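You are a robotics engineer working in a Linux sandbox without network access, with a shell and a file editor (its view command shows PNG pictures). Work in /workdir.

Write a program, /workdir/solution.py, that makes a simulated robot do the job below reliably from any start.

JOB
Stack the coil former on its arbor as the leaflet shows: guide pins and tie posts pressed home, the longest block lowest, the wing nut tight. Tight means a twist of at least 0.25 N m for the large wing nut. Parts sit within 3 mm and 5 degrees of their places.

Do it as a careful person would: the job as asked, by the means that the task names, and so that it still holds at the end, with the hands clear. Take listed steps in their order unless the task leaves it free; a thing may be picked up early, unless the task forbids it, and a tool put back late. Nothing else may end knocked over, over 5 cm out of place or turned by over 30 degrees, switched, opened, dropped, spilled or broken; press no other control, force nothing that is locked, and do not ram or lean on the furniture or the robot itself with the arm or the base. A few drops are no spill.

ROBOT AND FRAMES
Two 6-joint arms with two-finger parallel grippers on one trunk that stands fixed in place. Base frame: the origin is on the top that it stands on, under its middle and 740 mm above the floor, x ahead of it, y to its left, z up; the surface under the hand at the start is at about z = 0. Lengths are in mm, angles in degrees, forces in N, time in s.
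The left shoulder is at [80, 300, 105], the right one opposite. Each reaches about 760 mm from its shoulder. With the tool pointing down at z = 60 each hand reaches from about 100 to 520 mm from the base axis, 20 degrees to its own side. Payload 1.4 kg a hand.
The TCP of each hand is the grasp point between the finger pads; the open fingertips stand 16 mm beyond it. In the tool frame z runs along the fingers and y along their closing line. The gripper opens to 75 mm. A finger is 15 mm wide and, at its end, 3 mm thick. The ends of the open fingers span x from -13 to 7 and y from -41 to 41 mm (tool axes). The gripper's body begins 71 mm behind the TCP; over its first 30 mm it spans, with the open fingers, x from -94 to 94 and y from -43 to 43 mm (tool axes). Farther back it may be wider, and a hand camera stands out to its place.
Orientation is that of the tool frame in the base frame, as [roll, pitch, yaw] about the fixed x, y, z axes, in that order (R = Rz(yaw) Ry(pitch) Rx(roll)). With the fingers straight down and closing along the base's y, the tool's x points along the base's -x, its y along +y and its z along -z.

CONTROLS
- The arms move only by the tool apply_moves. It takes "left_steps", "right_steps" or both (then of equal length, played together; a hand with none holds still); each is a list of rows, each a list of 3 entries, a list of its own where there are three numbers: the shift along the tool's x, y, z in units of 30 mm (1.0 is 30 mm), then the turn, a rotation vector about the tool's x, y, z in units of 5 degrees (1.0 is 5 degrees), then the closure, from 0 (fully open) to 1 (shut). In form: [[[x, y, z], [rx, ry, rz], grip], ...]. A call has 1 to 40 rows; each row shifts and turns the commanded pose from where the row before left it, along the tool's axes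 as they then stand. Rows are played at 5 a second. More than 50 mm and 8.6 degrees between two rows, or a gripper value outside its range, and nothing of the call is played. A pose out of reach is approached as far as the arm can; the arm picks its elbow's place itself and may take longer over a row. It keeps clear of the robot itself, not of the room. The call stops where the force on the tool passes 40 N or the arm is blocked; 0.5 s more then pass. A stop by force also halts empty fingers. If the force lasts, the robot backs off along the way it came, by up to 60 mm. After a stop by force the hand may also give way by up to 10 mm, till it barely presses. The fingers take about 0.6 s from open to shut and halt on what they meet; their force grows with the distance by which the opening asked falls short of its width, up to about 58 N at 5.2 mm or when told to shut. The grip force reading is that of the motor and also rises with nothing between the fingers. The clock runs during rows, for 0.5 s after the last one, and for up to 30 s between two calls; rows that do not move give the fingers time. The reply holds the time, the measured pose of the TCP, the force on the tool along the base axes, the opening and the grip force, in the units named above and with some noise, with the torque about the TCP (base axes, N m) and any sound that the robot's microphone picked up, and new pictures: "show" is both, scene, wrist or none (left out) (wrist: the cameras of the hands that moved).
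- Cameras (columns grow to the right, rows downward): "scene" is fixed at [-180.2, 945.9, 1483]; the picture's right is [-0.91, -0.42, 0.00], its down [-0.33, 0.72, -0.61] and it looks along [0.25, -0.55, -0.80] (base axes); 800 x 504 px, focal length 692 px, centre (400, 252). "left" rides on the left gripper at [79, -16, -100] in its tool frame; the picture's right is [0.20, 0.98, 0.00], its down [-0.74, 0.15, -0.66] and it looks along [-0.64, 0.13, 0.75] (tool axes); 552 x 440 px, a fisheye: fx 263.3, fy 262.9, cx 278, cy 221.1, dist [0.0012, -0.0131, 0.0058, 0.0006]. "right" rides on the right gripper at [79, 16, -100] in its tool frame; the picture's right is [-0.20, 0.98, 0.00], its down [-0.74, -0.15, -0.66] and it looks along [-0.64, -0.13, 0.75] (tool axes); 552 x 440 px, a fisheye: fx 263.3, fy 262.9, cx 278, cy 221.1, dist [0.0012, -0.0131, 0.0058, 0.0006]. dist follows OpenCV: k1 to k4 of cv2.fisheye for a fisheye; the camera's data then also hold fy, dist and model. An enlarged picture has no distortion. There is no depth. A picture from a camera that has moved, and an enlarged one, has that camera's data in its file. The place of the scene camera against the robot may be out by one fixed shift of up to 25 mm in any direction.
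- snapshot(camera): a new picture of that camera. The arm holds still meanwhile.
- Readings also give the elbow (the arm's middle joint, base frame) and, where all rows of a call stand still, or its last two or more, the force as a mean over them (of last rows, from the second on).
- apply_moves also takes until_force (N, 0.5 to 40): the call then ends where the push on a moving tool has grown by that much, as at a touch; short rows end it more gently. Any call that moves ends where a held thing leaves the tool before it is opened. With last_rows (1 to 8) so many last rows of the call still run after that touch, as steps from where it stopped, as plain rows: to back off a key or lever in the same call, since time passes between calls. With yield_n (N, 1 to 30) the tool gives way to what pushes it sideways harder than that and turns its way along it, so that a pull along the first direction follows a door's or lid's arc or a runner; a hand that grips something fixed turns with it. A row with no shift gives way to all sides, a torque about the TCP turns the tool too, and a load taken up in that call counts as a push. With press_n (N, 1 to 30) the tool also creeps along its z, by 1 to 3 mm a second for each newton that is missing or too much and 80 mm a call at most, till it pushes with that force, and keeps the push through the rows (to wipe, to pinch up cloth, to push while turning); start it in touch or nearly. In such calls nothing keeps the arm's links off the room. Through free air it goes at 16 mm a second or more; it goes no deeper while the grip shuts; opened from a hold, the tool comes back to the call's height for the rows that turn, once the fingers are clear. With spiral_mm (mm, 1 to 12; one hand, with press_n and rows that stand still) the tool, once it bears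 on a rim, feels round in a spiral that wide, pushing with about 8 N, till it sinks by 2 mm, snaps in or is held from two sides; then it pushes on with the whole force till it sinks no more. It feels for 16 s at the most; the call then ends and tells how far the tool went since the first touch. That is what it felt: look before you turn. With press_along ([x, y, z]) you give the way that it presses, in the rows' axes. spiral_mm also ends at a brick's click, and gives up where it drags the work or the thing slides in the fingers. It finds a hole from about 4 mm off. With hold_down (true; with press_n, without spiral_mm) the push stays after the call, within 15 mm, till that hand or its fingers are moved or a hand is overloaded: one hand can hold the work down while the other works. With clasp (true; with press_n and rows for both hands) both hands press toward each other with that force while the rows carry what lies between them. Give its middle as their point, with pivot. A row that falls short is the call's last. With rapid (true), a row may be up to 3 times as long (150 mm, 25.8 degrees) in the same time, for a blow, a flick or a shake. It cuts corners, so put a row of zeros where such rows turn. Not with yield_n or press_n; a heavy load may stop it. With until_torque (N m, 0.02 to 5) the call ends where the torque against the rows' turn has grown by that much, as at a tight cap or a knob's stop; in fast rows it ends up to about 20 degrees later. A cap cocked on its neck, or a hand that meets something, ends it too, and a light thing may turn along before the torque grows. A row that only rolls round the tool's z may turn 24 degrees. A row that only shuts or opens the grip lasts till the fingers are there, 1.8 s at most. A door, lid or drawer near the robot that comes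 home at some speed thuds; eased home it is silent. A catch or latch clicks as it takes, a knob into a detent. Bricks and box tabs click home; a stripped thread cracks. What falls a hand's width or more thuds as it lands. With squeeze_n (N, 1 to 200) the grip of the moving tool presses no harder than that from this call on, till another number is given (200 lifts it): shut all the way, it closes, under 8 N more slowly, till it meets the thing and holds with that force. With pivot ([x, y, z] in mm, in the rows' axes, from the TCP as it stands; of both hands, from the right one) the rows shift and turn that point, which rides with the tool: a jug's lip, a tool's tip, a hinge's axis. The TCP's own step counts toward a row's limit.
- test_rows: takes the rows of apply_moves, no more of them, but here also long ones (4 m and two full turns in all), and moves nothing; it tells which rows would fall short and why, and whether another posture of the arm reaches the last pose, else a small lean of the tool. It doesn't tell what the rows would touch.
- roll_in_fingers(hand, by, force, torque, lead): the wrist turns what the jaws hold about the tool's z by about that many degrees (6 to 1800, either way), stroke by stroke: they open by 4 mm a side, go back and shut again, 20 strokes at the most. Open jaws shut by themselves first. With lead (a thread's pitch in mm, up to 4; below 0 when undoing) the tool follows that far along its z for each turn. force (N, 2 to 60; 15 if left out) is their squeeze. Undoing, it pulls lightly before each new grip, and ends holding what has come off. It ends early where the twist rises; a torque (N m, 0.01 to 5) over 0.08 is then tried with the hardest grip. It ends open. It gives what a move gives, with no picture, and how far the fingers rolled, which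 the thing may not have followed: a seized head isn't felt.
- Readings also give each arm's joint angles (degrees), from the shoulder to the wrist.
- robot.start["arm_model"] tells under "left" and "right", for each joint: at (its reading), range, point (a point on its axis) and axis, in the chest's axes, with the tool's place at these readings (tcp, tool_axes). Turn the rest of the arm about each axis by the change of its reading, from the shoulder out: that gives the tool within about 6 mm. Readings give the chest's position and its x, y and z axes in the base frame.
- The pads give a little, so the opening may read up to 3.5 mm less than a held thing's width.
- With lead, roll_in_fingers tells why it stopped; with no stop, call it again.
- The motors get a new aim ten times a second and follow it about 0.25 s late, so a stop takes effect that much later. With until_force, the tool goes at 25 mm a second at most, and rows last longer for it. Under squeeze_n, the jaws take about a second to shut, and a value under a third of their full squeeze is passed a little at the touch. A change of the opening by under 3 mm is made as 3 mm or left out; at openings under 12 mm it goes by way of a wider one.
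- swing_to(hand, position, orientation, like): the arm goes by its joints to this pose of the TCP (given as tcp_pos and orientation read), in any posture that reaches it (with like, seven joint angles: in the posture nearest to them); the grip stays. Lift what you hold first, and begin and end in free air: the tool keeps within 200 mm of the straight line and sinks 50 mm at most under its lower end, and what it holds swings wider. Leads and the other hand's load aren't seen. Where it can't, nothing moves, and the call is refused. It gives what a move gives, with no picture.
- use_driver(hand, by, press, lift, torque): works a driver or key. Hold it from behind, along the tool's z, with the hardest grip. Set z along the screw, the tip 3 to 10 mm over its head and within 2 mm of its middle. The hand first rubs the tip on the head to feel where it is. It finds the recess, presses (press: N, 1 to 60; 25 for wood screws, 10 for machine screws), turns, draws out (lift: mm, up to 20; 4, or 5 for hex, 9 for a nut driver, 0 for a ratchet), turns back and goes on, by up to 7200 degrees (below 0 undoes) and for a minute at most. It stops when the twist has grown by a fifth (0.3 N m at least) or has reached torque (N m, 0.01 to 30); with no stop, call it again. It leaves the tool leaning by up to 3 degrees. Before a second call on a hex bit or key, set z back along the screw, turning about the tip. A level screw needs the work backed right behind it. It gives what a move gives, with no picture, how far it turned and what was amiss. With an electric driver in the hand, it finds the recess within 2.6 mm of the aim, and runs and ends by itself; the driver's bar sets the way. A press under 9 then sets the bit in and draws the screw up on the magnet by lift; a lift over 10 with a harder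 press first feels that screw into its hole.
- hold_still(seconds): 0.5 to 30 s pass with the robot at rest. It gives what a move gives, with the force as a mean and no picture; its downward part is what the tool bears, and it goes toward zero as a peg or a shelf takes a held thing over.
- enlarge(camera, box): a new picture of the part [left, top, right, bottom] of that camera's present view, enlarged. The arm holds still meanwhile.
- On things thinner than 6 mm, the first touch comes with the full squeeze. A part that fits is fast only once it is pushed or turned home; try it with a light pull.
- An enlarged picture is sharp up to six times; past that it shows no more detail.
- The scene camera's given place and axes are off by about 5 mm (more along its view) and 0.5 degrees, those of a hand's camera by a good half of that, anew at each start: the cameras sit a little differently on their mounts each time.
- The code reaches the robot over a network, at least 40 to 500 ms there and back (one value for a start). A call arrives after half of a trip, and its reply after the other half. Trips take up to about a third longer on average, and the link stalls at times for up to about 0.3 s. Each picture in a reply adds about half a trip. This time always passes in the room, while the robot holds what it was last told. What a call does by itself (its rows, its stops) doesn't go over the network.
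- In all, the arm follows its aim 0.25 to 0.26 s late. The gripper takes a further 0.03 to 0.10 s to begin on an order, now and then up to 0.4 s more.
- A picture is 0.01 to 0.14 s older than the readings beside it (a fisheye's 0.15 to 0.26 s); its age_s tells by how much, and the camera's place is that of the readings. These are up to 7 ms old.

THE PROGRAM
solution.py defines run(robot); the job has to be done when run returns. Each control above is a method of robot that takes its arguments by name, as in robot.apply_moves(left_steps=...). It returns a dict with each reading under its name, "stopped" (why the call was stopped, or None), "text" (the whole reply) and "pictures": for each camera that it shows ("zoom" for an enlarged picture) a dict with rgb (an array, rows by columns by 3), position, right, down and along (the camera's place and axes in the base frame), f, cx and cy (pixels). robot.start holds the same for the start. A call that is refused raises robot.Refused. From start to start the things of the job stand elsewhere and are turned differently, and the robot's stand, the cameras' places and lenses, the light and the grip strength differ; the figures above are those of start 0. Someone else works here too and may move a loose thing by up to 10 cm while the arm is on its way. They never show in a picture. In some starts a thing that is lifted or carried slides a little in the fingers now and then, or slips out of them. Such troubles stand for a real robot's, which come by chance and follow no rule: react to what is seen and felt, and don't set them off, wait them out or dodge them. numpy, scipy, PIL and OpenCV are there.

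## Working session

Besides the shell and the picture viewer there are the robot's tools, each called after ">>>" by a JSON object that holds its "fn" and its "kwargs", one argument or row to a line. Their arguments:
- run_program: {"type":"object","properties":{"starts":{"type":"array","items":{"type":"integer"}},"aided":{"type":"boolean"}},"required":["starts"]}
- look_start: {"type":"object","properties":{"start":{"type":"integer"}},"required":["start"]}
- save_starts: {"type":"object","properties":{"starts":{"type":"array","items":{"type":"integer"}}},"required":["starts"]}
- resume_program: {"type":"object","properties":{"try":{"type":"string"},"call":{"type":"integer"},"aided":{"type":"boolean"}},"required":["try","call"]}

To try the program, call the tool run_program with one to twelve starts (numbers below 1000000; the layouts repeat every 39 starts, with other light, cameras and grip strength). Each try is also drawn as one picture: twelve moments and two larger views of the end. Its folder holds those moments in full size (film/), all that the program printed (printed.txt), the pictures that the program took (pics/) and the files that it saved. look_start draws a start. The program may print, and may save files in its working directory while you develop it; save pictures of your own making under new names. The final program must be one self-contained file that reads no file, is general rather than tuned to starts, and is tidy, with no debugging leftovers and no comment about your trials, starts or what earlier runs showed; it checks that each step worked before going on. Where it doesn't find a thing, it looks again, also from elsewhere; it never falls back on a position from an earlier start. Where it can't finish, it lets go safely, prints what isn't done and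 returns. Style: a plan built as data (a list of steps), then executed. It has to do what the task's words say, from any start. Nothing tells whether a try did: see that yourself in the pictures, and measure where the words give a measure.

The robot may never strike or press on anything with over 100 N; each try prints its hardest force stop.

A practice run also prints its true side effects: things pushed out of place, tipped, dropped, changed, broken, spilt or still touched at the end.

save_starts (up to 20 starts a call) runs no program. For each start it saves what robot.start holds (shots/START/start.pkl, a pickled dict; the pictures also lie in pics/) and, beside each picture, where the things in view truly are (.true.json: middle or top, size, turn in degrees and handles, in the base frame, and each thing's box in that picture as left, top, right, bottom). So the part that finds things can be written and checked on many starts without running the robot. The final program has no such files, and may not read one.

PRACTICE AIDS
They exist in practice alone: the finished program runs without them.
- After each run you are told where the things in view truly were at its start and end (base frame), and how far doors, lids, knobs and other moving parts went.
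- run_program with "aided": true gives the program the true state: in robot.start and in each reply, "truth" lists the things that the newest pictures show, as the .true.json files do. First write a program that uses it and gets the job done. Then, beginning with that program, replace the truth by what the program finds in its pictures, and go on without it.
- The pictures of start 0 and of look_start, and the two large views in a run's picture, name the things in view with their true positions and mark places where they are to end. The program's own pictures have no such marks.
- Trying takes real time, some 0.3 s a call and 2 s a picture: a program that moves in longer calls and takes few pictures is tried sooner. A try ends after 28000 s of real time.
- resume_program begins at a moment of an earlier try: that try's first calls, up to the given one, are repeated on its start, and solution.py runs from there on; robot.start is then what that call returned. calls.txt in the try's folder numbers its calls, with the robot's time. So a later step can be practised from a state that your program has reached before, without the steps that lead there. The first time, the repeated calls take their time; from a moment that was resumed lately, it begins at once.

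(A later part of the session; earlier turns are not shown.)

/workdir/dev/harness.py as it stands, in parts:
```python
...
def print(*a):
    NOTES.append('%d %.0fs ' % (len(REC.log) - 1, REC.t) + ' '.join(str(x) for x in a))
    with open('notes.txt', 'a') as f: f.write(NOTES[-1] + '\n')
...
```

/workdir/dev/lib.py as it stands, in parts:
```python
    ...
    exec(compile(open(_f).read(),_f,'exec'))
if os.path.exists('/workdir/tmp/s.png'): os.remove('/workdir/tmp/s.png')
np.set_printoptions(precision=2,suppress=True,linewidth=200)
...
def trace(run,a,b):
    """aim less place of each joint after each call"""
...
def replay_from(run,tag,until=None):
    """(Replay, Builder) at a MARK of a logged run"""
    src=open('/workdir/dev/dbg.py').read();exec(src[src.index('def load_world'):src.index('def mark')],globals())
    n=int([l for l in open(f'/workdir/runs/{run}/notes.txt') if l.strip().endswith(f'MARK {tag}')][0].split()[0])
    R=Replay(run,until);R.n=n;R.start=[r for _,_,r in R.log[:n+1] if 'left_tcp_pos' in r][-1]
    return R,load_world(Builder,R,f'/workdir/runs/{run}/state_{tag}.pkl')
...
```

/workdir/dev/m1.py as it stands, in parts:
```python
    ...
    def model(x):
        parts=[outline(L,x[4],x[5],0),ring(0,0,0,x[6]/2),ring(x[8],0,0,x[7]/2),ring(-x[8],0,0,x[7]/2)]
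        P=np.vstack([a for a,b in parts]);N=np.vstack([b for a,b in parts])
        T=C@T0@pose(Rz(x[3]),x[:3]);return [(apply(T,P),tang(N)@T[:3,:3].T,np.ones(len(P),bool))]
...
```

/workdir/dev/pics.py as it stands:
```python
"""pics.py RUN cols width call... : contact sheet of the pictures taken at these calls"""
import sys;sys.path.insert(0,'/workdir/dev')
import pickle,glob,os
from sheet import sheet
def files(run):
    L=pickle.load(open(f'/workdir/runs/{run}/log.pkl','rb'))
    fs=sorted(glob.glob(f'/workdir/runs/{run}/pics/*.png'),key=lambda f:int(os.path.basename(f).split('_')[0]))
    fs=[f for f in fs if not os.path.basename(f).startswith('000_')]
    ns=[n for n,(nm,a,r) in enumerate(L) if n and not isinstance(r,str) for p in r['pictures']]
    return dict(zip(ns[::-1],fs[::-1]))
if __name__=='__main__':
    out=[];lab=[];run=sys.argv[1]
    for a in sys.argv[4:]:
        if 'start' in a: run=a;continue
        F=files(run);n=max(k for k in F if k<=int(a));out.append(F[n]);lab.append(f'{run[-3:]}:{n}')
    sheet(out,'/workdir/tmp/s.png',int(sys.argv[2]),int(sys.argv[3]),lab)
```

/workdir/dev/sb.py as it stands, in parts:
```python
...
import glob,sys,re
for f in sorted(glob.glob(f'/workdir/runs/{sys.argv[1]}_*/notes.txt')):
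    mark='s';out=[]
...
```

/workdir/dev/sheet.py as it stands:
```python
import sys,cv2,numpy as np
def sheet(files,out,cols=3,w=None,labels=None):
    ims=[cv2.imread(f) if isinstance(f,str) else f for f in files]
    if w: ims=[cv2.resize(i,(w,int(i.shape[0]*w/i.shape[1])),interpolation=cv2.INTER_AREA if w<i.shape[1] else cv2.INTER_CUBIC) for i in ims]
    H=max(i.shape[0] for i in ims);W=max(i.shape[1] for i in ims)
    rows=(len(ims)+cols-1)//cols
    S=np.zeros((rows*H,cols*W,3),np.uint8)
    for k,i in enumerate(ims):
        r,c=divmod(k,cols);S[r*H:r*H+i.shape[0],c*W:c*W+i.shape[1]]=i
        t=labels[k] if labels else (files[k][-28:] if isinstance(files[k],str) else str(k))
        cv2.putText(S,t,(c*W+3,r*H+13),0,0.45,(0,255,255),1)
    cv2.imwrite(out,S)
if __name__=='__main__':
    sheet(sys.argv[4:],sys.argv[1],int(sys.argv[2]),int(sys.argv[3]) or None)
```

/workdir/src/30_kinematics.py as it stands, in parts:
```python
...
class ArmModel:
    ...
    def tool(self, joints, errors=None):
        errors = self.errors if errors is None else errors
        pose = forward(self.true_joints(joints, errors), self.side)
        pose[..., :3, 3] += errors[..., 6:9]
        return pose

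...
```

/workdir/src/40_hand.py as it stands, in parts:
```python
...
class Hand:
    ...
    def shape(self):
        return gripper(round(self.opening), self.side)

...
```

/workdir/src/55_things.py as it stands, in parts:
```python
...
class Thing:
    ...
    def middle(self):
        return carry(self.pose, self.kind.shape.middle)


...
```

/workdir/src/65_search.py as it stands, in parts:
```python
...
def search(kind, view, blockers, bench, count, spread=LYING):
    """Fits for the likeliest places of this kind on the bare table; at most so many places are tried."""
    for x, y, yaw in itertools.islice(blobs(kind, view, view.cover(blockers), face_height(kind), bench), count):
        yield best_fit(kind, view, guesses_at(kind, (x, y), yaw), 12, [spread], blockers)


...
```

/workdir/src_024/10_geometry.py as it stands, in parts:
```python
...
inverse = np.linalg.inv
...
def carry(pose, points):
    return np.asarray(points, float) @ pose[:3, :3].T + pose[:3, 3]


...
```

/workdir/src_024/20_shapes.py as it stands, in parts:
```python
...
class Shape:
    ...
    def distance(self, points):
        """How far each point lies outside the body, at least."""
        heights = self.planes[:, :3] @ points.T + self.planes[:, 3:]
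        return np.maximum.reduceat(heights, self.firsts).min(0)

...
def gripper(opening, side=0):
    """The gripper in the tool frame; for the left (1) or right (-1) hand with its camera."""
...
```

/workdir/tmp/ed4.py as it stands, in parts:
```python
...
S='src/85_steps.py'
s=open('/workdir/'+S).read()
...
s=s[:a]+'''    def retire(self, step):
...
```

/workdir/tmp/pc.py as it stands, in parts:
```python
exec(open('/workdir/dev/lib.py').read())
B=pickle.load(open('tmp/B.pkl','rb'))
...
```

View /workdir/tmp/s.png

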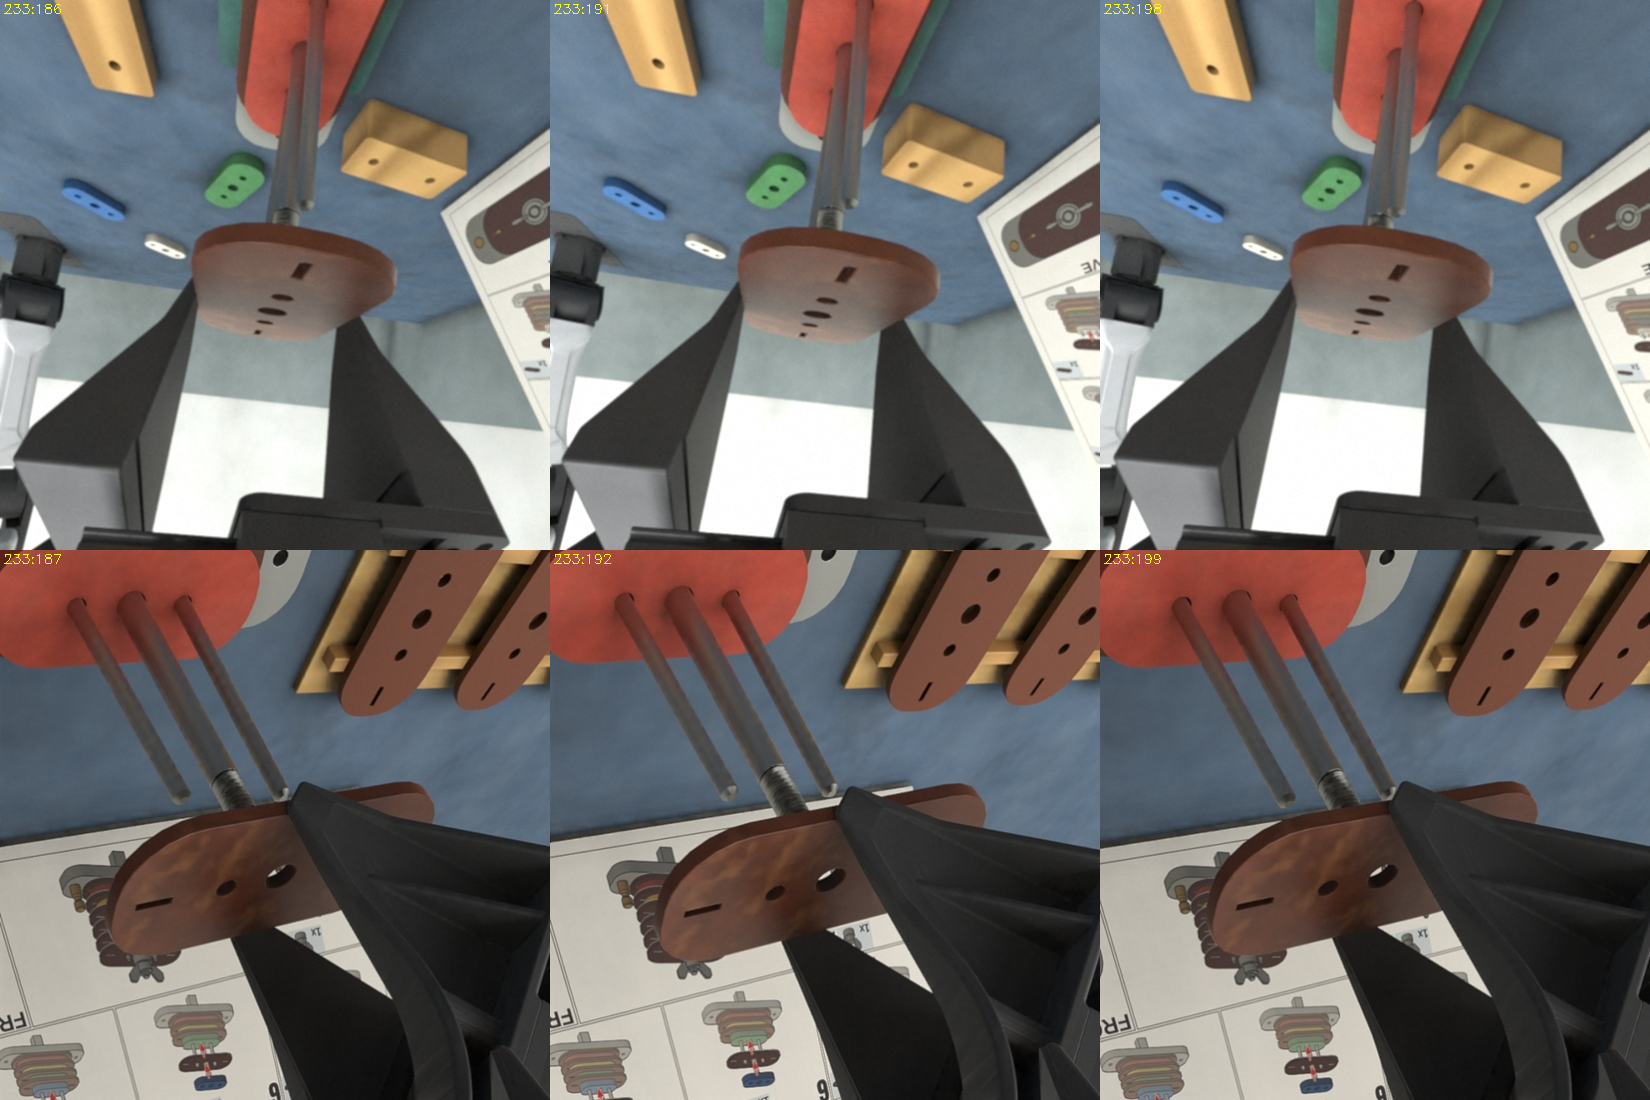

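```bash
cd /workdir; cat > dev/ent.py <<'E'
"""dips per step: ent.py RUNPREFIX"""
import glob,re,sys,numpy as np,collections
for f in sorted(glob.glob(f'/workdir/runs/{sys.argv[1]}_*/notes.txt')):
    out=''
    for l in open(f):
        if 'MARK' in l: out+=' |'+l.split()[-1]+':'
        m=re.search(r'dip (\S+) (\S+) \[([^\]]*)\]',l)
        if m and float(m[2])>0:
            v=np.array(m[3].split(),float);rim=float(m[1])
            out+=(f'({v[0]:.1f},{v[1]:.1f})' if rim else '+') if v[2]<rim-(6 if rim else 2.5) else '.'
        if ' rub ' in l: out+='r'
        if 'STOPPED' in l: out+='!'
    print(f.split('/')[-2][-3:],re.sub(r'[.r]{14,}',lambda m:f'<{len(m[0])}>',out))
E
python3 dev/ent.py 027
```

```text
208  |0:..r |1:.. |c: |2:(0.2,-0.0)(0.4,-0.4) |3:(-0.2,0.2)(-0.5,-0.4) |4:(-0.1,0.7)(0.1,0.3) |13:+ |14:+ |15:.(0.3,-0.3) |16:!!
210  |0:.+ |1:!..r |c: |2:(0.2,-0.1)(-0.2,-0.3) |3:(0.7,0.8)(0.3,0.4) |4:(-0.4,0.1)(0.2,0.6) |13:!..r |14:<27>!.. |15:(0.5,-0.0) |16:!
213  |0:. |1:.. |c:!! |2:<72>(0.7,-0.9)(0.3,-1.0) |3:(0.1,0.5)(-0.2,0.3) |4:..(-0.4,0.5)(-0.6,0.1) |13:..r |14:+ |15:
218  |0:. |1:..r |c:! |2:<84>
219  |0:..r |1:.. |c: |2:(-0.0,-0.5)(-0.5,-0.5) |3:..(0.1,1.2)(-0.6,0.7) |4:(-0.2,0.3)(-0.6,0.5) |13:+ |14:+ |15:(-0.0,0.0) |16:!
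222  |0:.+ |1:. |c: |2:(0.8,0.4)(0.6,1.2) |3:!(0.4,-0.3)(0.4,-0.9) |4:(0.7,-0.4)(0.3,0.2) |13:<81>
224  |0:.+ |1:.+ |c: |2:(0.7,-0.1)(0.4,0.9) |3:(0.9,-0.4)(0.8,-0.4) |4:(0.8,0.1)(0.6,0.6) |13:..r |14:+ |15:.(-1.0,-0.1) |16:
225  |0:. |1:..r |c: |2:..(-1.7,1.1)(-0.4,0.1) |3:(0.0,-0.5)(-0.4,0.4) |4:(-0.7,-0.0)(-0.8,-0.4) |13:..r |14:+ |15:(1.6,-0.3) |16:!
226  |0:.+ |1:.. |c: |2:(-0.4,-0.4)(-0.2,-0.7) |3:..(0.9,0.7)(1.2,-0.1) |4:(0.3,-0.4)(-0.1,-1.2) |13:.. |14:<21> |15:!<52>
227  |0:..r |1:..r |c: |2:(-0.1,-0.0).(0.7,-0.3) |3:(1.1,1.4)(0.4,0.4) |4:(0.8,0.0)(0.8,-0.0) |13:+ |14:+ |15:(0.2,1.3) |16:
230  |0:. |1:..r |c: |2:(-0.3,-0.1)(-0.7,-0.8) |3:(-0.8,-0.4)(-0.8,-0.2) |4:(-0.9,0.3)(0.2,-1.5) |13:..r..r..r.+ |14:..r+ |15:....r |16:!
233  |0:..r |1:. |c: |2:..(-1.1,0.4)(-0.1,1.2) |3:..(0.3,-2.4)(-0.0,-1.8) |4:....r....r..(-0.9,-1.3)....r....r..(-0.8,-0.5)....r....r..(-0.1,-1.8)....r...(0.5,-0.2) |13:. |14:..r |15:.(2.0,-0.5) |16:!
```

```bash
cd /workdir; cat > dev/n.sh <<'E'
#!/bin/bash
# n.sh RUN from to : notes between two call numbers, or between two marks with m
if [[ $2 == m* ]]; then sed -n "/MARK ${2#m}\$/,/MARK ${3#m}\$/p" /workdir/runs/$1/notes.txt; else awk -v a=$2 -v b=$3 '$1>=a && $1<=b' /workdir/runs/$1/notes.txt; fi | sed -E 's/ +/ /g; s/\[ /[/g; s/ \]/]/g' | cut -c1-130
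E
chmod +x dev/n.sh; dev/n.sh 027_start208 m0 mc;  dev/n.sh 027_start227 m0 mc; dev/n.sh 027_start230 m13 m15
```

```text
81 197s MARK 0
81 197s choose guide pin right 15 lean 50 [12. 3. 93.] at [337. -222. 57.]
83 204s again 0.7 [-0.4 -0.5 0.9 0.4 -1.7 0.]
87 211s load 0.94 [1.1 -0.5 1.3 -0. -0.7 0.4] w 4.8
87 211s placing 12 low -10.0
91 220s load 0.71 [0. 0.3 -3.3 -0. 0.6 -0.] w 4.8 at [3.1 -0.2 27.2 0.2 -0.3 0.1] F -1.32
92 223s dip 0 5 [-0.6 0.2 -1.6 0.1 0.2 0.3] F 2.6
94 223s load 0.9 [1.2 0.4 -1.4 0.1 -1.1 -0.1] w 4.8 at [-0.4 0.1 -1.4 -0.1 1.3 0.3] F 2.6
95 226s dip 0 5 [-0.6 -0.5 -0.6 0. 0.3 -0.2] F 5.5
97 226s load 0.87 [0.1 -0.2 0.2 0.1 0.2 -0.] w 4.8 at [-0.5 -0.2 -0.9 0.1 0.2 -0.2] F 5.5
97 226s rub 3
101 235s load 0.91 [-0.2 1.4 0.2 -0.4 -0. -0.2] w 4.8 at [0.3 0.1 -3.5 -0. -0.4 0.1] F 0.3
103 239s HEARD snap
105 244s MARK 1
105 244s choose guide pin right 9 lean 60 [13. 3. 94.] at [379. -250. 57.]
108 254s again 0.82 [-3.1 -0.4 2. 1.1 -1.9 -0.]
112 260s load 0.93 [0.7 -0.6 0.4 0. 0.7 0.4] w 4.8
112 260s placing 8 low -10.0
116 273s load 0.83 [1.4 1.3 -4.5 -0.5 -1.2 -0.3] w 4.8 at [2.3 -2.8 29.9 -1. 1.3 0.6] F -0.8
117 276s dip 0 5 [-2.2 -0.5 -0.2 -0. 0.6 0.1] F 4.3
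119 276s load 0.79 [-0.4 -0.5 -0.1 0.2 0. -0.] w 4.8 at [-2.5 0.1 0.2 0.1 0.6 -0.1] F 4.3
120 280s dip 0 5 [0.4 -0.3 -1.7 -0.3 -0. 0.2] F 1.7
122 280s load 0.89 [2.4 -0.1 1.9 0. 0. 0.] w 4.8 at [-0.1 -0.2 -4.7 -0.3 -0. 0.2] F 1.7
124 283s HEARD snap
126 288s MARK c
66 180s MARK 0
66 180s choose guide pin right 15 lean 50 [-11. -6. 93.] at [291. -118. 58.]
68 188s again 0.8 [5.2 3.1 -0.6 -0.4 1.4 0.]
73 198s load 0.96 [1.9 -0.7 0.4 -0.1 -0.1 0.5] w 4.9
73 198s placing 12 low -10.0
77 206s load 0.7 [1.6 -0.3 0.9 0.3 -1.1 -0.1] w 4.9 at [2.8 1.1 25.5 0.5 -1.3 0.3] F -0.63
78 210s dip 0 5 [2.3 -0.2 -0.9 0.1 -0.3 0.] F 1.5
80 210s load 0.68 [2.2 0.1 -5.5 -0.2 0. 0.2] w 4.9 at [-2.9 -2.6 1. 0.3 -0.1 0.] F 1.5
81 215s dip 0 5 [3.4 -0.6 -1.6 -0. -0.7 -0.3] F 0.9
83 215s load 0.92 [0.1 -0. -0.1 0.2 0.1 -0.2] w 4.9 at [3.5 -1.1 -1.6 -0.3 -0.8 -0.3] F 0.9
83 215s rub 3
87 226s load 0.89 [0. -0.8 -0. 0.2 -0.1 0.1] w 4.9 at [-0.2 -0.2 -6.3 -0.4 0.3 0.1] F -0.2
89 231s HEARD snap
91 237s MARK 1
91 237s choose guide pin left 10 lean 50 [-12. 0. 93.] at [340. -110. 58.]
94 246s again 0.69 [3.7 2.9 4. -0.4 -0.5 -0.]
98 254s load 0.79 [-0.2 -0.3 0. -0. 1.9 0.2] w 4.2
98 254s placing 12 low -10.0
102 267s load 0.84 [-3.6 -0.9 2.4 0.5 4.2 -0.2] w 4.4 at [-1.3 -0.7 26.8 -0.2 3.9 -0.1] F 0.4
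103 272s dip 0 5 [2.1 0.2 -0.8 0.2 -0.8 -0.3] F 1.3
105 272s load 0.8 [-0.1 0.6 -0.4 -0.4 0.9 -0.6] w 4.4 at [0.5 0.5 -0.8 -0. 0.1 0.4] F 1.3
106 276s dip 0 5 [5.7 0.8 -0.9 0.1 -1.1 0.1] F 1.8
108 276s load 0.81 [-0.7 0.8 -0.2 0.3 3.6 -0.9] w 4.4 at [0.2 0.2 -1.2 -0.8 2.4 0.4] F 1.8
108 276s rub 3
112 288s load 0.81 [0.2 0.2 -0.5 -0.7 -0. 0.5] w 4.4 at [-0.2 0.1 -3.4 0.7 -0.1 0.1] F 0.2
114 294s HEARD snap
116 300s MARK c
180 375s MARK 13
180 375s choose tie post right 10 lean -55 [-12. -0. 39.] at [421. -300. 5.]
183 388s again 0.0 False
183 388s Setback: the tie post is no longer where it was.
186 392s choose tie post right 12 lean -55 [-12. -0. 39.] at [420. -203. 4.]
189 400s again 0.78 [-0.7 -0.2 -2.1 0.1 0.3 0.]
194 408s load 0.77 [-0. -0.1 -0.1 -0.5 -0.4 -0.8] w 11.5
194 408s placing 8 low -10.0
198 420s load 0.62 [-0.4 3.3 -0.7 -1.8 0.1 -0.2] w 11.5 at [-0.2 -5.7 24.1 -1.7 -0.3 -1.1] F 0.19
199 424s dip 0 5 [0.6 -0.1 -1.6 -0. -0.7 -0.2] F 2.7
201 424s load 0.65 [0.2 0.1 0. 0.1 -0.1 0.] w 11.5 at [0.6 -0.1 -1.5 0.1 -0.6 -0.1] F 2.7
202 427s dip 0 5 [1.9 -0.7 -1. -0.1 -0.6 -0.3] F 4.3
204 427s load 0.64 [-0.8 0.6 -0.8 0.1 0. 0.4] w 11.5 at [0.8 -1. -1.3 0.3 -0.6 -0.5] F 4.3
204 427s rub 3
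208 437s load 0.36 [-0. 0. 0. -0. 0. 0.] w 11.5 at [-0.7 0.6 -8.7 -0.1 1.4 -0.] F 0.6
208 437s Setback: the tie post does not show well in the fingers.
211 441s load 0.79 [1.1 -3.8 0.8 1.5 1.1 -0.4] w 11.5
211 441s placing 7 low -10.0
215 450s load 0.78 [-0.9 3.6 -0.9 -1.7 0.4 0.3] w 11.5 at [0.1 -0.6 10.5 -1.1 -0.2 -0.2] F -1.4
216 454s dip 0 5 [0.2 0.7 -0.8 -0. -0.9 -0.4] F 2.0
218 454s load 0.79 [1.1 -0. 0.6 0.2 0.2 0.3] w 11.5 at [1.4 0.9 -0.2 0.3 -1.1 -0.4] F 2.0
219 457s dip 0 5 [2.4 -0.8 0.1 -0.3 -0.8 0.1] F 3.8
221 457s load 0.51 [1.7 0.7 0.7 0.4 -5.4 1.3] w 11.5 at [0.3 -0.8 -0. 0.8 4.6 -0.2] F 3.8
221 457s rub 3
226 471s load 0.45 [0.5 0. 0.4 0.2 -2.3 0.3] w 11.5 at [-1.2 0.7 -7.1 0.6 2.7 -0.1] F 0.4
227 475s dip 0 5 [1.8 -1.6 0.3 -1.1 -1.4 0.] F 2.8
229 475s load 0.74 [-2.9 -0.4 -0.5 -0.4 7.1 -1.1] w 11.5 at [4.5 -1.7 0.2 -2. -8.5 0.3] F 2.8
230 479s dip 0 5 [1.1 -0.3 -1.3 -0.4 -0.9 0.2] F 2.0
232 479s load 0.76 [-0. -0.1 -0.5 0. -0.2 -0.2] w 11.5 at [0.6 -0.3 -1.1 -0.6 -0.7 0.3] F 2.0
232 479s rub 3
236 489s load 0.54 [1.2 -3.5 -0.7 0.3 -2.2 -2.] w 11.5 at [-0.7 3.5 -7. -1.4 3.2 1.6] F 2.3
237 493s dip 0 5 [3. -3.4 1.1 -1.2 -2. -0.1] F 1.7
239 493s load 0.79 [-1.1 3.1 1.4 -0.5 3.3 1.5] w 11.5 at [5.6 -6.1 0.2 -0.1 -5.2 -1.4] F 1.7
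240 496s dip 0 5 [1.2 -0. -4.5 -0. -0.7 -0.] F -0.1
242 496s load 0.71 [-0.5 0.5 -0.6 0.2 0.1 0.6] w 11.5 at [0.4 -0.1 -4.6 0.6 -0.7 -0.3] F -0.1
244 500s HEARD snap
246 506s MARK 14
246 506s choose tie post left 15 lean 60 [-11. 0. 37.] at [134. 36. 5.]
249 519s again 0.73 [-0.6 -0.4 -5.5 0.6 -0.4 -0.1]
254 528s load 0.76 [0.9 0.3 1.6 -0.2 -2.8 0.1] w 11.6
254 528s placing 13 low -10.0
258 540s load 0.59 [-1.4 2.5 -0.1 -0.6 1.9 -1.1] w 11.6 at [-0. 3.7 28.4 -0.3 1.9 1.1] F 0.28
259 545s dip 0 5 [-0.6 0.5 -1.5 -0. -0.4 -0.2] F 2.3
261 545s load 0.74 [-0.7 0.2 1. -0. 0.1 -0.8] w 11.6 at [0.5 0.3 -1.5 -0.7 -0.2 0.3] F 2.3
262 548s dip 0 5 [0.8 2.4 -0.1 0.6 -0.6 -0.1] F 2.0
264 548s load 0.78 [0.8 0.5 -0.8 -0.5 0.3 0.] w 11.6 at [-0.5 3.3 -0.4 0.9 -0.3 0.3] F 2.0
264 548s rub 3
268 557s load 0.77 [-0. 0.1 -0.1 -0.2 0.1 -0.1] w 11.6 at [-1. 3.2 -0.4 0.5 0. 0.2] F 0.9
269 561s dip 0 5 [-0.5 0.5 -3.3 0.1 0. 0.1] F 0.6
271 561s load 0.81 [-0.4 -0.2 0.9 0. 0.1 0.1] w 11.6 at [0.3 0.3 -3.4 0.2 0.1 0.1] F 0.6
273 564s HEARD snap
275 570s MARK 15
```

```bash
cd /workdir; dev/n.sh 027_start226 m14 m15 | head -40; dev/n.sh 027_start225 m13 m15
```

```text
223 527s MARK 14
223 527s choose tie post left 5 lean -50 [-12. -0. 40.] at [150. -25. 6.]
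226 536s again 0.77 [-3.1 2.4 -5.2 0.2 0.4 0.1]
231 546s load 0.9 [-0.2 0.6 -0.1 0.3 -0.1 0.6] w 11.4
231 546s placing 3 low -10.0
236 564s load 0.66 [1.2 -0.2 -2.1 1.7 1.2 1.9] w 11.4 at [0.5 2.5 28.5 2.5 -1.1 0.] F -0.35
237 568s dip 0 5 [2.1 1. 2.8 0.9 -1.4 -0.1] F 1.9
239 568s load 0.67 [0. -0.2 0.1 0.2 -0. 0.2] w 11.3 at [2.2 1.4 2.8 1.3 -1.4 -0.1] F 1.9
240 573s dip 0 5 [1.5 2.1 2.8 0.4 -1.1 0.4] F 3.1
242 573s load 0.63 [2.2 4.2 -0.6 -0.6 -1.3 1.7] w 11.3 at [1.7 -1.7 4.9 1.3 0.1 -1.3] F 3.1
242 573s rub 3
246 584s load 0.62 [-2.6 -4.1 1. 1. 1.4 -1.7] w 11.3 at [-0.6 4.1 2.8 -0.2 -1.7 1.9] F -0.7
247 590s dip 0 5 [1.8 1.5 2.1 0.9 -1.5 0.1] F 2.4
249 590s load 0.54 [1.9 4.3 -1.2 -0.6 0.1 2.] w 11.3 at [2.2 -2.3 4.7 2. -1.8 -1.6] F 2.4
250 595s dip 0 5 [1.1 2. 5.1 0.1 -1.8 0.3] F 3.1
252 595s load 0.68 [-1.9 -4.2 0.9 0.7 -0.9 -2.1] w 11.3 at [-0.1 5.6 2.6 -1.1 -0.8 2.1] F 3.1
252 595s rub 3
256 608s load 0.65 [0.7 -0.1 -0.8 0.1 -0.9 -0.1] w 11.3 at [-2. 2.1 3.1 1.2 1.5 -0.2] F 1.0
257 612s dip 0 5 [1.8 2.6 3.2 0.8 -1.5 0.2] F 2.1
259 612s load 0.58 [-0.6 0. 0.7 0.1 0.7 0.2] w 11.3 at [2.4 2.7 2.5 1.1 -2.3 0.1] F 2.1
260 617s dip 0 5 [4.7 -0.4 2.4 0.6 -1. -0.1] F 2.8
262 617s load 0.62 [2.2 3.3 -1.5 -0.9 -2.5 1.4] w 11.3 at [3.2 -3.4 4.8 1.1 1.4 -1.8] F 2.8
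262 617s rub 3
266 629s load 0.72 [-1.6 -3.2 0.7 0.6 1. -1.6] w 11.3 at [2.1 3. 3.2 -0.7 -1.6 1.4] F 0.4
266 629s Setback: the tie post does not go into its hole.
267 629s load 0.78 [-1.2 0.2 1.8 -0.8 -0.9 -0.9] w 11.3
267 629s placing 4 low -10.0
272 640s load 0.41 [-0. 0. 0. 0. -0. -0.] w 11.3 at [0.6 0.3 28.4 0.2 -0.3 0.2] F -0.88
272 640s Setback: the tie post does not show well in the fingers.
273 640s load 0.84 [-2.1 0.4 2.9 -1.1 0.1 -1.] w 11.3
273 640s placing 4 low -10.0
277 652s load 0.62 [2.1 -0.3 -2.7 0.8 -0.9 0.9] w 11.3 at [0.2 0.1 28.1 -0. 0.5 0.1] F -0.88
278 657s dip 0 5 [2.2 2.4 0.6 0.6 -0.8 -0.1] F 1.2
280 657s load 0.6 [0.9 4.2 -0.9 0.5 0.1 3.5] w 11.3 at [2.1 0. 2.1 3.8 -0.9 -1.8] F 1.2
281 661s dip 0 5 [2.1 2.8 2.6 0.6 -1.2 0.3] F 3.5
283 661s load 0.61 [-1. -4.1 0.8 0.6 0.3 -2.1] w 11.3 at [2.3 6.3 1.2 -0.7 -1.4 2.1] F 3.5
283 661s rub 3
287 674s load 0.59 [1.3 3.8 -0.3 -0.3 -1.5 2.3] w 11.3 at [-1.9 -3. 2.4 2.2 1.4 -1.6] F -1.1
288 679s dip 0 5 [1.9 2.2 2.1 0.6 -1.1 -0.1] F 1.4
290 679s load 0.6 [-1.4 -2.7 -0.1 0.3 2.5 -2.] w 11.3 at [2.5 4.3 1.4 -0.8 -3.6 1.6] F 1.4
176 416s MARK 13
176 416s move out tie post left 14 at [460. 97. 5.] w 13 31.0 tilt 0 roll 0 skew 0
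177 423s Setback: the left arm finds no free way.
178 434s move out tie post left 15 at [460. 97. 5.] w 13 31.0 tilt 15 roll 0 skew 0
180 444s again 0.54 False
180 444s Setback: the tie post is no longer where it was.
183 448s move out tie post left 19 at [460. 98. 3.] w 13 31.0 tilt 0 roll 0 skew 0
186 460s again 0.68 [2.4 1.3 -0.5 -0.2 -0.8 -0.1]
194 488s again 0.71 [0.8 -4.8 -2.1 0.3 -0.3 0.]
194 488s put down at [180. -120. 6.]
194 488s choose tie post right 18 lean -55 [-12. -0. 39.] at [162. -115. 6.]
197 500s again 0.17 False
197 500s Setback: the tie post is no longer where it was.
200 504s choose tie post right 15 lean 65 [-11. 0. 37.] at [108. -63. 6.]
202 513s again 0.74 [-1.6 0.6 -10. 0. -0.1 0.]
202 513s Setback: the tie post lies otherwise than it did.
202 513s choose tie post right 18 lean 70 [-11. 0. 37.] at [102. -71. 8.]
204 516s again 0.76 [0. -0.2 0.7 0.1 -0.1 0.]
209 526s load 0.76 [-1.3 -0.2 1.6 0.4 0.3 -0.8] w 11.8
209 526s placing 1 low -10.0
213 540s load 0.69 [-0.1 -1.9 -0.5 1. 1.9 -0.3] w 11.8 at [-3.9 -4.1 25.6 -1.1 1.8 -1.] F 0.72
214 544s dip 0 5 [0.7 -3.4 0.1 -1. -0.7 0.3] F 0.7
216 544s load 0.73 [0.6 -0.4 -0.1 -0. -0.6 0.5] w 11.8 at [0.8 -3.5 -0.4 -0.6 -1.3 0.2] F 0.7
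217 548s dip 0 5 [1.7 -0.3 -1.4 0.1 -0.7 0.1] F 3.9
219 548s load 0.63 [0.5 -0.9 -1.3 0.1 -1.1 1.1] w 11.7 at [1. -0.7 -1.3 1.1 -1.8 -0.4] F 3.9
219 548s rub 3
223 559s load 0.66 [-0.7 0.2 2.1 -0.2 0.6 0.2] w 11.7 at [-0.3 0. -8.4 0.2 1.3 -0.6] F 0.9
225 564s HEARD snap
227 569s MARK 14
227 569s move out tie post left 12 at [336. 87. 4.] w 13 31.0 tilt 15 roll 0 skew 0
230 580s again 0.69 [0.4 -1.3 4.2 -0.7 -0.9 -0.]
237 603s again 0.68 [4. 1. -0.1 0.2 0.8 0.]
237 603s put down at [480. 260. 6.]
237 603s choose tie post left 11 lean 60 [-11. 0. 37.] at [479. 280. 2.]
239 609s again 0.51 False
239 609s Setback: the tie post is no longer where it was.
252 640s choose tie post left 13 lean 60 [-11. 0. 37.] at [480. 282. 3.]
254 646s again 0.7 [3.2 2.8 -4.1 0.3 -0.5 -0.]
259 656s load 0.72 [0.7 0.2 1.4 0.3 -1.8 -0.7] w 11.7
259 656s placing 13 low -10.0
263 670s load 0.58 [-1.1 -0. -0.4 -0.3 2.8 0.4] w 11.5 at [-1.8 1.1 26.9 0.7 2.8 0.2] F 0.08
264 675s dip 0 5 [-0.4 -0. -4.5 -0.1 -0.1 0.] F 0.7
266 675s load 0.7 [-0.6 0.8 0.4 0.2 -0.5 -1.] w 11.5 at [0.6 0.2 -4. -1.1 -0.6 0.4] F 0.7
268 680s HEARD snap
270 685s MARK 15
```

```bash
cd /workdir; python3 dev/pics.py 027_start226 3 550 235 238 244 236 239 246; python3 - <<'E'
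exec(open('/workdir/dev/lib.py').read().replace("os.remove('/workdir/tmp/s.png')","0"))
trace('027_start226',232,244)
E
```

```text
232 l 40 q [15.5 31.2 89.5 61.  39.  91.6] lag [ 0.2  1.1 -0.7  0.8 -1.9 -1.2] z 113.6 F [-3.  1.  0.] w 11.4 
233 l 2 q [15.5 31.4 89.1 61.6 38.5 90.9] lag [ 0.2  0.8 -0.4  0.2 -1.4 -0.5] z 115.0 F [-3.  0. -1.] w 11.4 
234 r 16 q [ 66.7   1.8 103.7  41.5 126.9  79.5] lag [ 0.7  0.9 -0.1 -1.1  1.2  0.9] z 161.7 F [ 0. -1. -1.] w 75.0 
237 l 11 q [15.3 34.3 91.  58.4 38.2 90.9] lag [-0.2  1.5  0.8 -1.1 -0.1 -0.2] z 88.7 F [0. 1. 2.] w 11.3 
240 l 9 q [15.6 34.4 90.6 58.9 38.6 91.8] lag [ 0.3  1.6  1.  -1.2  1.3  0.1] z 88.5 F [-1.  1.  3.] w 11.3 
243 l 37 q [14.9 34.4 90.9 58.3 38.1 93. ] lag [-0.2 -0.9  0.9  1.1  1.9 -0.4] z 88.8 F [ 2. -1.  1.] w 11.3 
244 l 2 q [15.1 34.5 90.7 58.7 38.  92.9] lag [ 0.1  0.1 -0.3  0.4  0.4  0.3] z 89.2 F [-1. -0. -1.] w 11.3 
```

View /workdir/tmp/s.png

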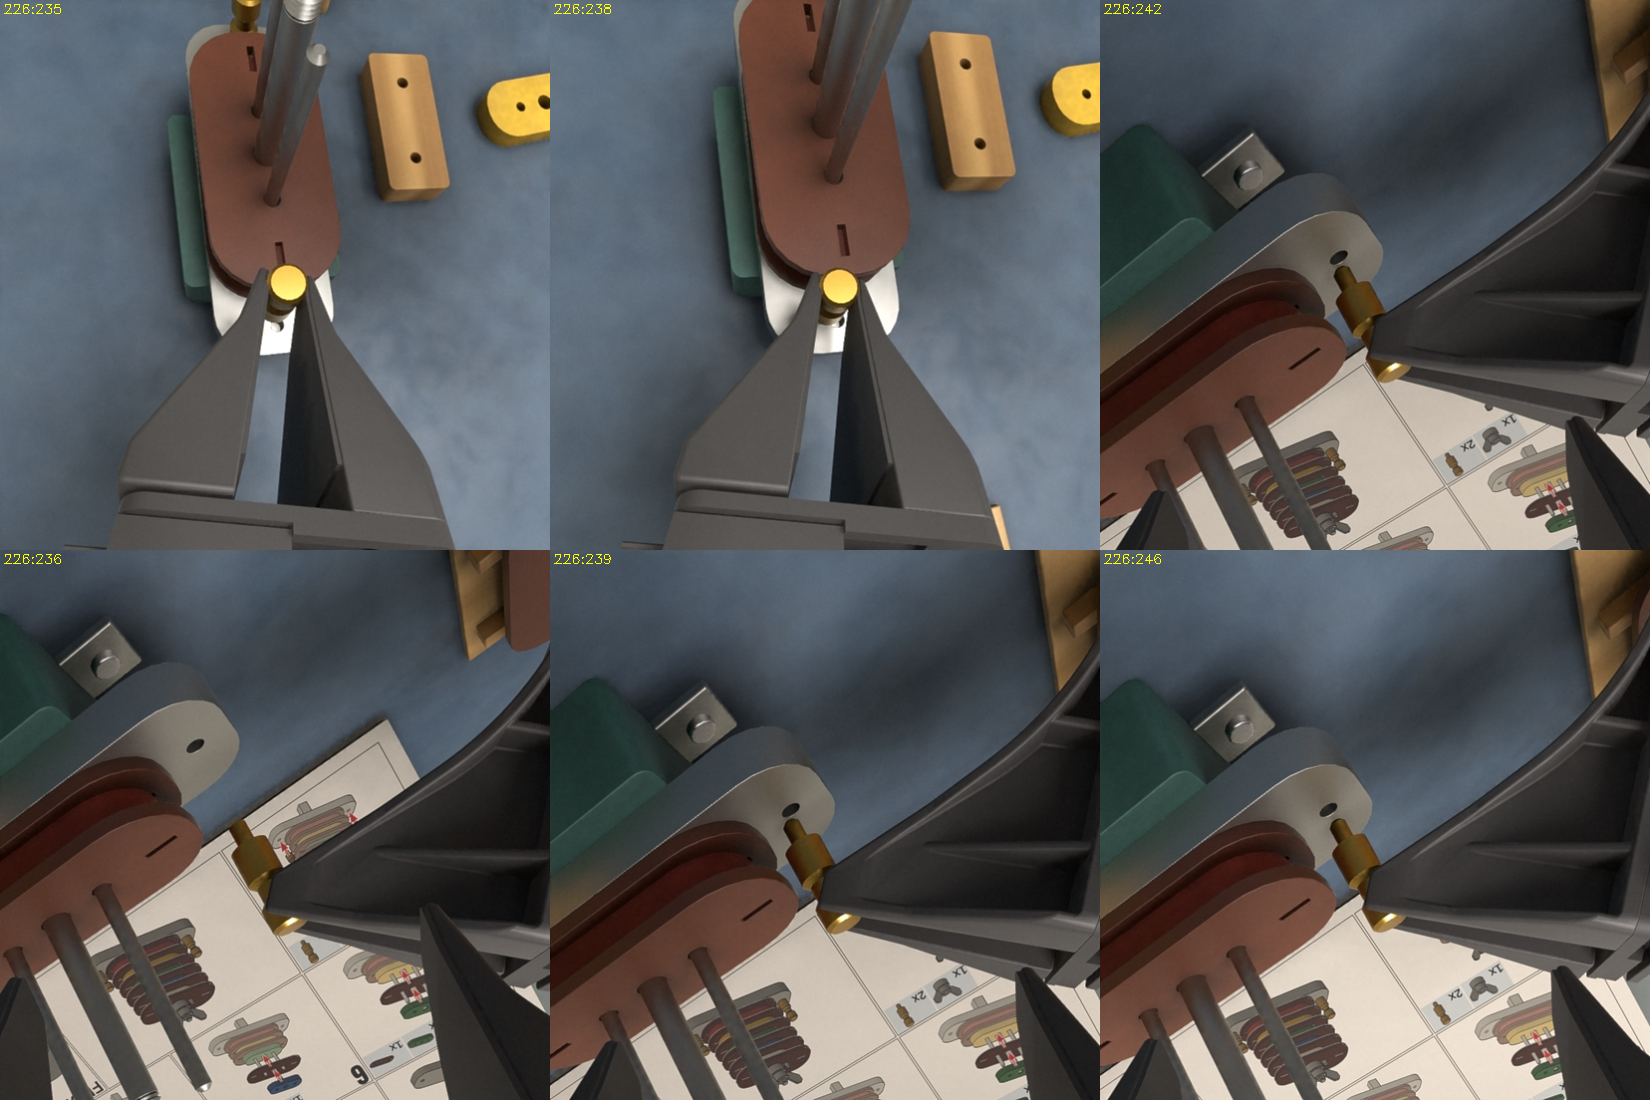

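```bash
cd /workdir; python3 - <<'E'
exec(open('/workdir/dev/lib.py').read())
R,W=replay_from('027_start226',14);h=W.hands[0];q=np.array([15.3,34.3,91.,58.4,38.2,90.9]);T=h.model.tool(q);S=gripper(11,1)
C=carry(T,S.corners);print(C[np.argsort(C[:,2])[:3]],S.corners[np.argsort(C[:,2])[:3]])
for t in W.things:
    if t.pose is not None:
        d=S.distance(carry(inverse(T)@t.pose,t.kind.shape.cloud)).min()
        if d<20: print(t.kind.name,t.middle.round(),round(d,1))
E
dev/n.sh 027_start226 m15 m16 | head -40; for s in 224 225 233 219 230; do echo $s; dev/n.sh 027_start$s m15 m16 | cut -c1-110; done
```

```text
[[440.24 127.07  50.87]
 [423.01 132.22  51.6 ]
 [412.48 135.37  52.05]] [[-93.  -23.5 -56. ]
 [-93.   -5.5 -56. ]
 [-93.    5.5 -56. ]]
plate [383. -45.  68.] 11.0
yellow block [383. -45.  76.] 13.7
plate [383. -45.  84.] 3.4
green block [383. -45.  93.] 18.4
plate [383. -45. 102.] 14.8
337 796s MARK 15
337 796s move out wing nut left -8 at [150. 218. 9.] w 25 51.0 tilt 20 roll 20 skew 9
340 809s again 0.7 [-0.7 3.1 5.2 -0.4 0.2 0.1]
347 832s again 0.63 [3.2 -0.1 0.9 12.5 6.1 -23.5]
347 832s put down at [296. 49. 13.]
347 832s choose wing nut left 17 lean 90 [0. 10. 3.] at [282. 35. 10.]
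349 845s again 0.64 [3.4 -0. -2.3 -0.2 -1.1 1.]
354 858s load 0.68 [-3.8 0.5 -0.8 -0.7 -3.9 6.2] w 23.8
354 858s placing 11 low 105.0
355 863s STOPPED stopped in row 14 (left hand): the held thing left the tool; the commanded pose is now the
356 864s Setback: the left arm was stopped: stopped in row 14 (left hand): the held thing left the tool; the commanded pose is now
361 872s move out wing nut right -4 at [362. -154. 8.] w 25 35.0 tilt 18 roll 10 skew 2
364 897s again 0.86 [-5.7 0.3 -1.4 0.4 0.3 -0.5]
373 924s again 0.7 [10.4 4.3 -3.3 -0.4 1.7 45.6]
373 924s put down at [440. -262. 13.]
373 924s choose wing nut right 14 lean -50 [3. 10. 10.] at [452. -277. 12.]
375 938s again 0.9 [1.5 -1.3 -0.9 0.7 -0.7 0.2]
380 951s load 0.58 [4.8 2.4 4.6 1. 2. 3.2] w 22.7
380 951s placing 14 low 102.0
384 966s load 0.49 [-0.1 -0.7 0.1 2.3 -0.6 1.4] w 22.7 at [-2. 3.1 150.5 0.5 -2. 0.7] F -1.55
385 972s dip 120.0 11 [-3.4 4.9 120.1 -0.1 1.4 -0.3] F 2.1
386 974s dip 120.0 -2.5 [-4.2 4.2 127.9 1. 0.8 -0.2] F 1.0
388 974s load 0.44 [1.3 0.4 -1.6 -0.8 2.1 -0.4] w 22.7 at [-4.4 4.2 130.7 -0.8 2.2 -0.2] F 1.0
389 980s dip 120.0 11 [-4.3 3.3 123.1 -0.4 1.3 -0.1] F 3.9
390 983s dip 120.0 11 [-3.9 5.1 122.7 -0.4 1.9 -0.1] F 3.0
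391 985s dip 120.0 -2.5 [-4.8 4.7 128.3 1. 1. -0.3] F 0.7
393 985s load 0.5 [-0.6 -0.2 0.1 2.8 -1.5 0.4] w 22.6 at [-3.8 4.9 127.2 2. -1.5 1.3] F 0.7
394 991s dip 120.0 11 [-3.1 4.2 122.1 -1.2 1. -0.3] F 4.6
394 991s rub 3
397 1003s dip 120.0 11 [-2.4 5.5 121.6 -0.1 1.9 -0.2] F 2.0
398 1005s dip 120.0 -2.5 [-5. 4.7 126.5 0.8 0.4 -0.1] F 0.9
400 1005s load 0.48 [1.3 0.5 -0.5 -0. -0.1 1.2] w 22.5 at [-5.6 4.3 127.8 0.4 -0.4 -0.9] F 0.9
401 1011s dip 120.0 11 [-3.8 3.8 123.6 -1.2 1.6 -0.1] F 5.9
402 1014s dip 120.0 11 [-2.1 4.7 122.7 0.2 2. -0.1] F 2.2
403 1016s dip 120.0 -2.5 [-4. 3.9 123.7 0.7 0.2 -0.2] F 1.5
405 1016s load 0.48 [0.6 -0.4 -1.1 0.2 -0.6 0.6] w 22.5 at [-3.4 4.3 124.7 1.1 -0.4 -0.6] F 1.5
406 1022s dip 120.0 11 [-3.3 3.3 125. -1. 1.2 -0.2] F 6.0
406 1022s rub 3
409 1034s dip 120.0 11 [-2.2 4.9 124.6 -1.1 1.9 -0.2] F 2.2
410 1036s dip 120.0 -2.5 [-3.8 4.8 125.7 0.8 0.7 -0.2] F 0.1
224
249 579s MARK 15
249 579s move out wing nut right 10 at [266. 46. 11.] w 25 51.0 tilt 45 roll 0 skew 0
252 587s again 0.72 [-2.2 2.9 -1.3 1.2 -0.1 -0.]
259 608s again 0.71 [5.9 0.6 4.5 -11.5 -6.5 -21.5]
259 608s put down at [225. 31. 15.]
259 608s choose wing nut left 14 lean 90 [-3. 10. 3.] at [242. 46. 14.]
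262 622s again 0.84 [3.2 -1.5 -4.2 0.6 0.2 -0.5]
266 632s load 0.87 [-4.1 0.4 1. 0.2 -0.5 -2.3] w 22.6
266 632s placing 13 low 105.0
270 646s load 0.66 [1.5 1.9 2.1 1.6 1.9 -1.2] w 22.6 at [0.7 -1.8 141.2 2. 2.1 -1.8] F 0.02
271 650s dip 120.0 11 [-0.2 0.4 119.7 -1.1 -1.6 -0.3] F 2.6
272 652s dip 120.0 -2.5 [-0.6 0.1 121.8 -0. -0. -0.] F 0.9
274 652s load 0.4 [0. -0. 0. -0. 0. -0.] w 22.6 at [-0.6 0.1 121.8 -0. -0. -0.] F 0.9
274 652s Setback: the wing nut does not show well in the fingers.
275 652s load 0.84 [-2.7 -1.2 -0.6 0.6 -2.9 1.6] w 22.6
275 652s placing 12 low 108.0
280 663s load 0.67 [3. 1.7 1.4 3.1 2.6 0.5] w 22.6 at [0.9 -0.6 140. 2.7 0.2 -3.1] F -1.7
281 668s dip 120.0 11 [-1. -0.1 107.7 0.3 0.5 -0.2] F 0.5
285 672s seated 0.64 [-1.3 -0.2 101.9 0.4 0.6 5.8]
285 672s MARK 16
225
270 685s MARK 15
270 685s choose wing nut right 12 lean 90 [-3. 10. 3.] at [190. 55. 11.]
273 695s again 0.69 [0.3 2.3 -1.5 -0.4 -0. 0.4]
278 708s load 0.81 [-4.6 0.1 0. 1. 3.8 -2.] w 22.7
278 708s placing 1 low 109
282 721s load 0.34 [-0. -0. 0. -0. 0. 0.] w 22.7 at [2.7 1. 144.2 0.1 0.4 0.3] F 0.26
282 721s Setback: the wing nut does not show well in the fingers.
283 721s load 0.67 [-0.5 0.2 0.5 1.3 0.3 -0.6] w 22.7
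283 721s placing -2 low 109
288 734s load 0.61 [-0.7 0.2 0.5 1.3 1.5 -0.] w 22.7 at [1.7 0.7 144.8 1.5 0.6 -0.9] F -0.92
289 738s dip 120.0 11 [1.6 -0.3 109.8 -0.2 0.3 0.3] F 0.3
292 742s seated 0.59 [1.1 -0.9 102.1 0.5 0.3 6.3]
292 742s MARK 16
233
409 931s MARK 15
409 931s choose wing nut right 14 lean 90 [-3. 10. 3.] at [136. 7. 13.]
413 944s again 0.84 [1.8 0.7 4.1 -1.9 0.3 0.6]
418 956s load 0.81 [-3.7 0.2 2.1 1. 0.7 -2.7] w 22.8
418 956s placing 12 low 108.0
422 967s load 0.47 [2.9 -0.3 -1.2 -1. 0.7 -0.9] w 22.8 at [-1.1 -2.6 150.2 -0.4 1.7 1.2] F 0.18
423 972s dip 120.0 11 [0.3 0.6 119.9 -1.6 1.1 0.7] F 2.4
424 974s dip 120.0 -2.5 [-1.8 0.8 120.7 -0. 0.1 -0.4] F 0.6
426 974s load 0.37 [0. 0. 0. 0. -0. 0.] w 22.8 at [-1.8 0.8 120.7 -0. 0.1 -0.4] F 0.6
426 974s Setback: the wing nut does not show well in the fingers.
428 976s load 0.87 [-3. 0.1 1.3 0.4 -0.9 0.7] w 22.8
428 976s placing 12 low 108.0
433 986s load 0.71 [2.5 -0. 2.2 4.2 2.2 0.9] w 22.8 at [1.6 -1.6 142.9 2.3 -0. -4.] F -1.7
434 990s dip 120.0 11 [2. -0.5 107.9 -0. -0.1 0.3] F -0.6
437 993s seated 0.4 [-0.6 -0.8 98.6 2.6 -0.3 11.]
437 993s MARK 16
219
283 891s MARK 15
283 891s choose wing nut left 6 lean -60 [-6. 10. 9.] at [302. -86. 13.]
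286 904s again 0.77 [-2.1 -0. -0.7 0.8 0.2 0.2]
290 915s load 0.74 [0.2 0.2 -1.8 -0.6 -0.2 -0.1] w 22.9
290 915s placing 11 low 105.0
294 927s load 0.7 [-1.1 -1.8 0.4 -0.1 -0.1 0.1] w 22.9 at [2.2 1.3 140.5 -0.1 1.3 0.] F -0.01
295 931s dip 120.0 11 [-0. 0. 108.9 0.4 0.5 0.1] F -0.7
300 937s seated 0.37 [0. 0. 99. 0. 0. 0.]
300 937s Setback: the wing nut does not show on the arbor.
306 957s seated 0.61 [2. 0.2 99.3 0.4 -0.6 56.5]
306 957s MARK 16
230
275 570s MARK 15
275 570s choose wing nut left 12 lean -60 [0. 11. 9.] at [218. 27. 9.]
278 577s again 0.86 [1.3 1.6 -2.9 1.3 -0.1 -0.1]
283 589s load 0.73 [-1.6 0.3 -0.8 0.1 0.1 -0.6] w 23.9
283 589s placing 10 low 108.0
284 596s Setback: the right arm finds no place to look from.
287 598s load 0.82 [-0.4 0.1 0.6 0.2 0.7 -0.] w 23.9
287 598s placing 13 low 105.0
287 598s Setback: the right arm finds no place to look from.
288 598s load 0.84 [0. 0. -0. -0.1 0. -0.1] w 23.9
288 598s placing 13 low 105.0
288 598s Setback: the right arm finds no place to look from.
293 618s again 0.78 [-5.5 -1.6 -2.7 -10. 6. 22.]
293 618s put down at [218. -40. 15.]
293 618s choose wing nut right 16 lean -60 [6. 10. 9.] at [203. -36. 13.]
296 631s again 0.82 [-0.1 -0.9 -0.3 -0.5 0. 0.]
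300 641s load 0.78 [0.4 -0.8 -0.6 -3.5 -0.5 3.1] w 22.4
300 641s placing 8 low 105.0
305 654s load 0.65 [-0.3 1. 1.4 -1.1 0.1 0.3] w 22.4 at [-0.9 -0.1 143.6 0.6 0.2 -1.1] F -1.38
306 658s dip 120.0 11 [-1.3 0.9 120.5 -1.7 1.8 -0.5] F 2.8
307 660s dip 120.0 -2.5 [-2.4 2.5 122.2 -0.1 0.6 -0.3] F 0.3
309 660s load 0.54 [-0.6 -0.7 -1.4 0.1 0.6 0.1] w 22.4 at [-1.2 3.4 122.4 -0.7 0.7 -0.3] F 0.3
310 665s dip 120.0 11 [-2.4 -0.2 120.4 -1.5 1.2 -0.7] F 3.6
311 668s dip 120.0 11 [1.1 -0.9 118.9 -1.4 1.1 -0.2] F 2.1
312 670s dip 120.0 -2.5 [-1.8 -0.2 121.1 -0.8 -0.1 -0.2] F 1.3
314 670s load 0.49 [-0.9 0.1 -0.5 0. -0.3 -0.1] w 22.4 at [-1.4 0.7 120.5 -0.5 -0.2 -0.2] F 1.3
315 674s dip 120.0 11 [-1.1 1.2 119.9 -0.6 1.1 -0.3] F 2.8
315 674s rub 3
321 687s seated 0.4 [0. 0. 99. 0. 0. -0.]
321 687s Setback: the wing nut does not show on the arbor.
327 704s seated 0.73 [-0.4 -0.7 97.6 -0.3 -0.1 135.5]
327 704s MARK 16
```

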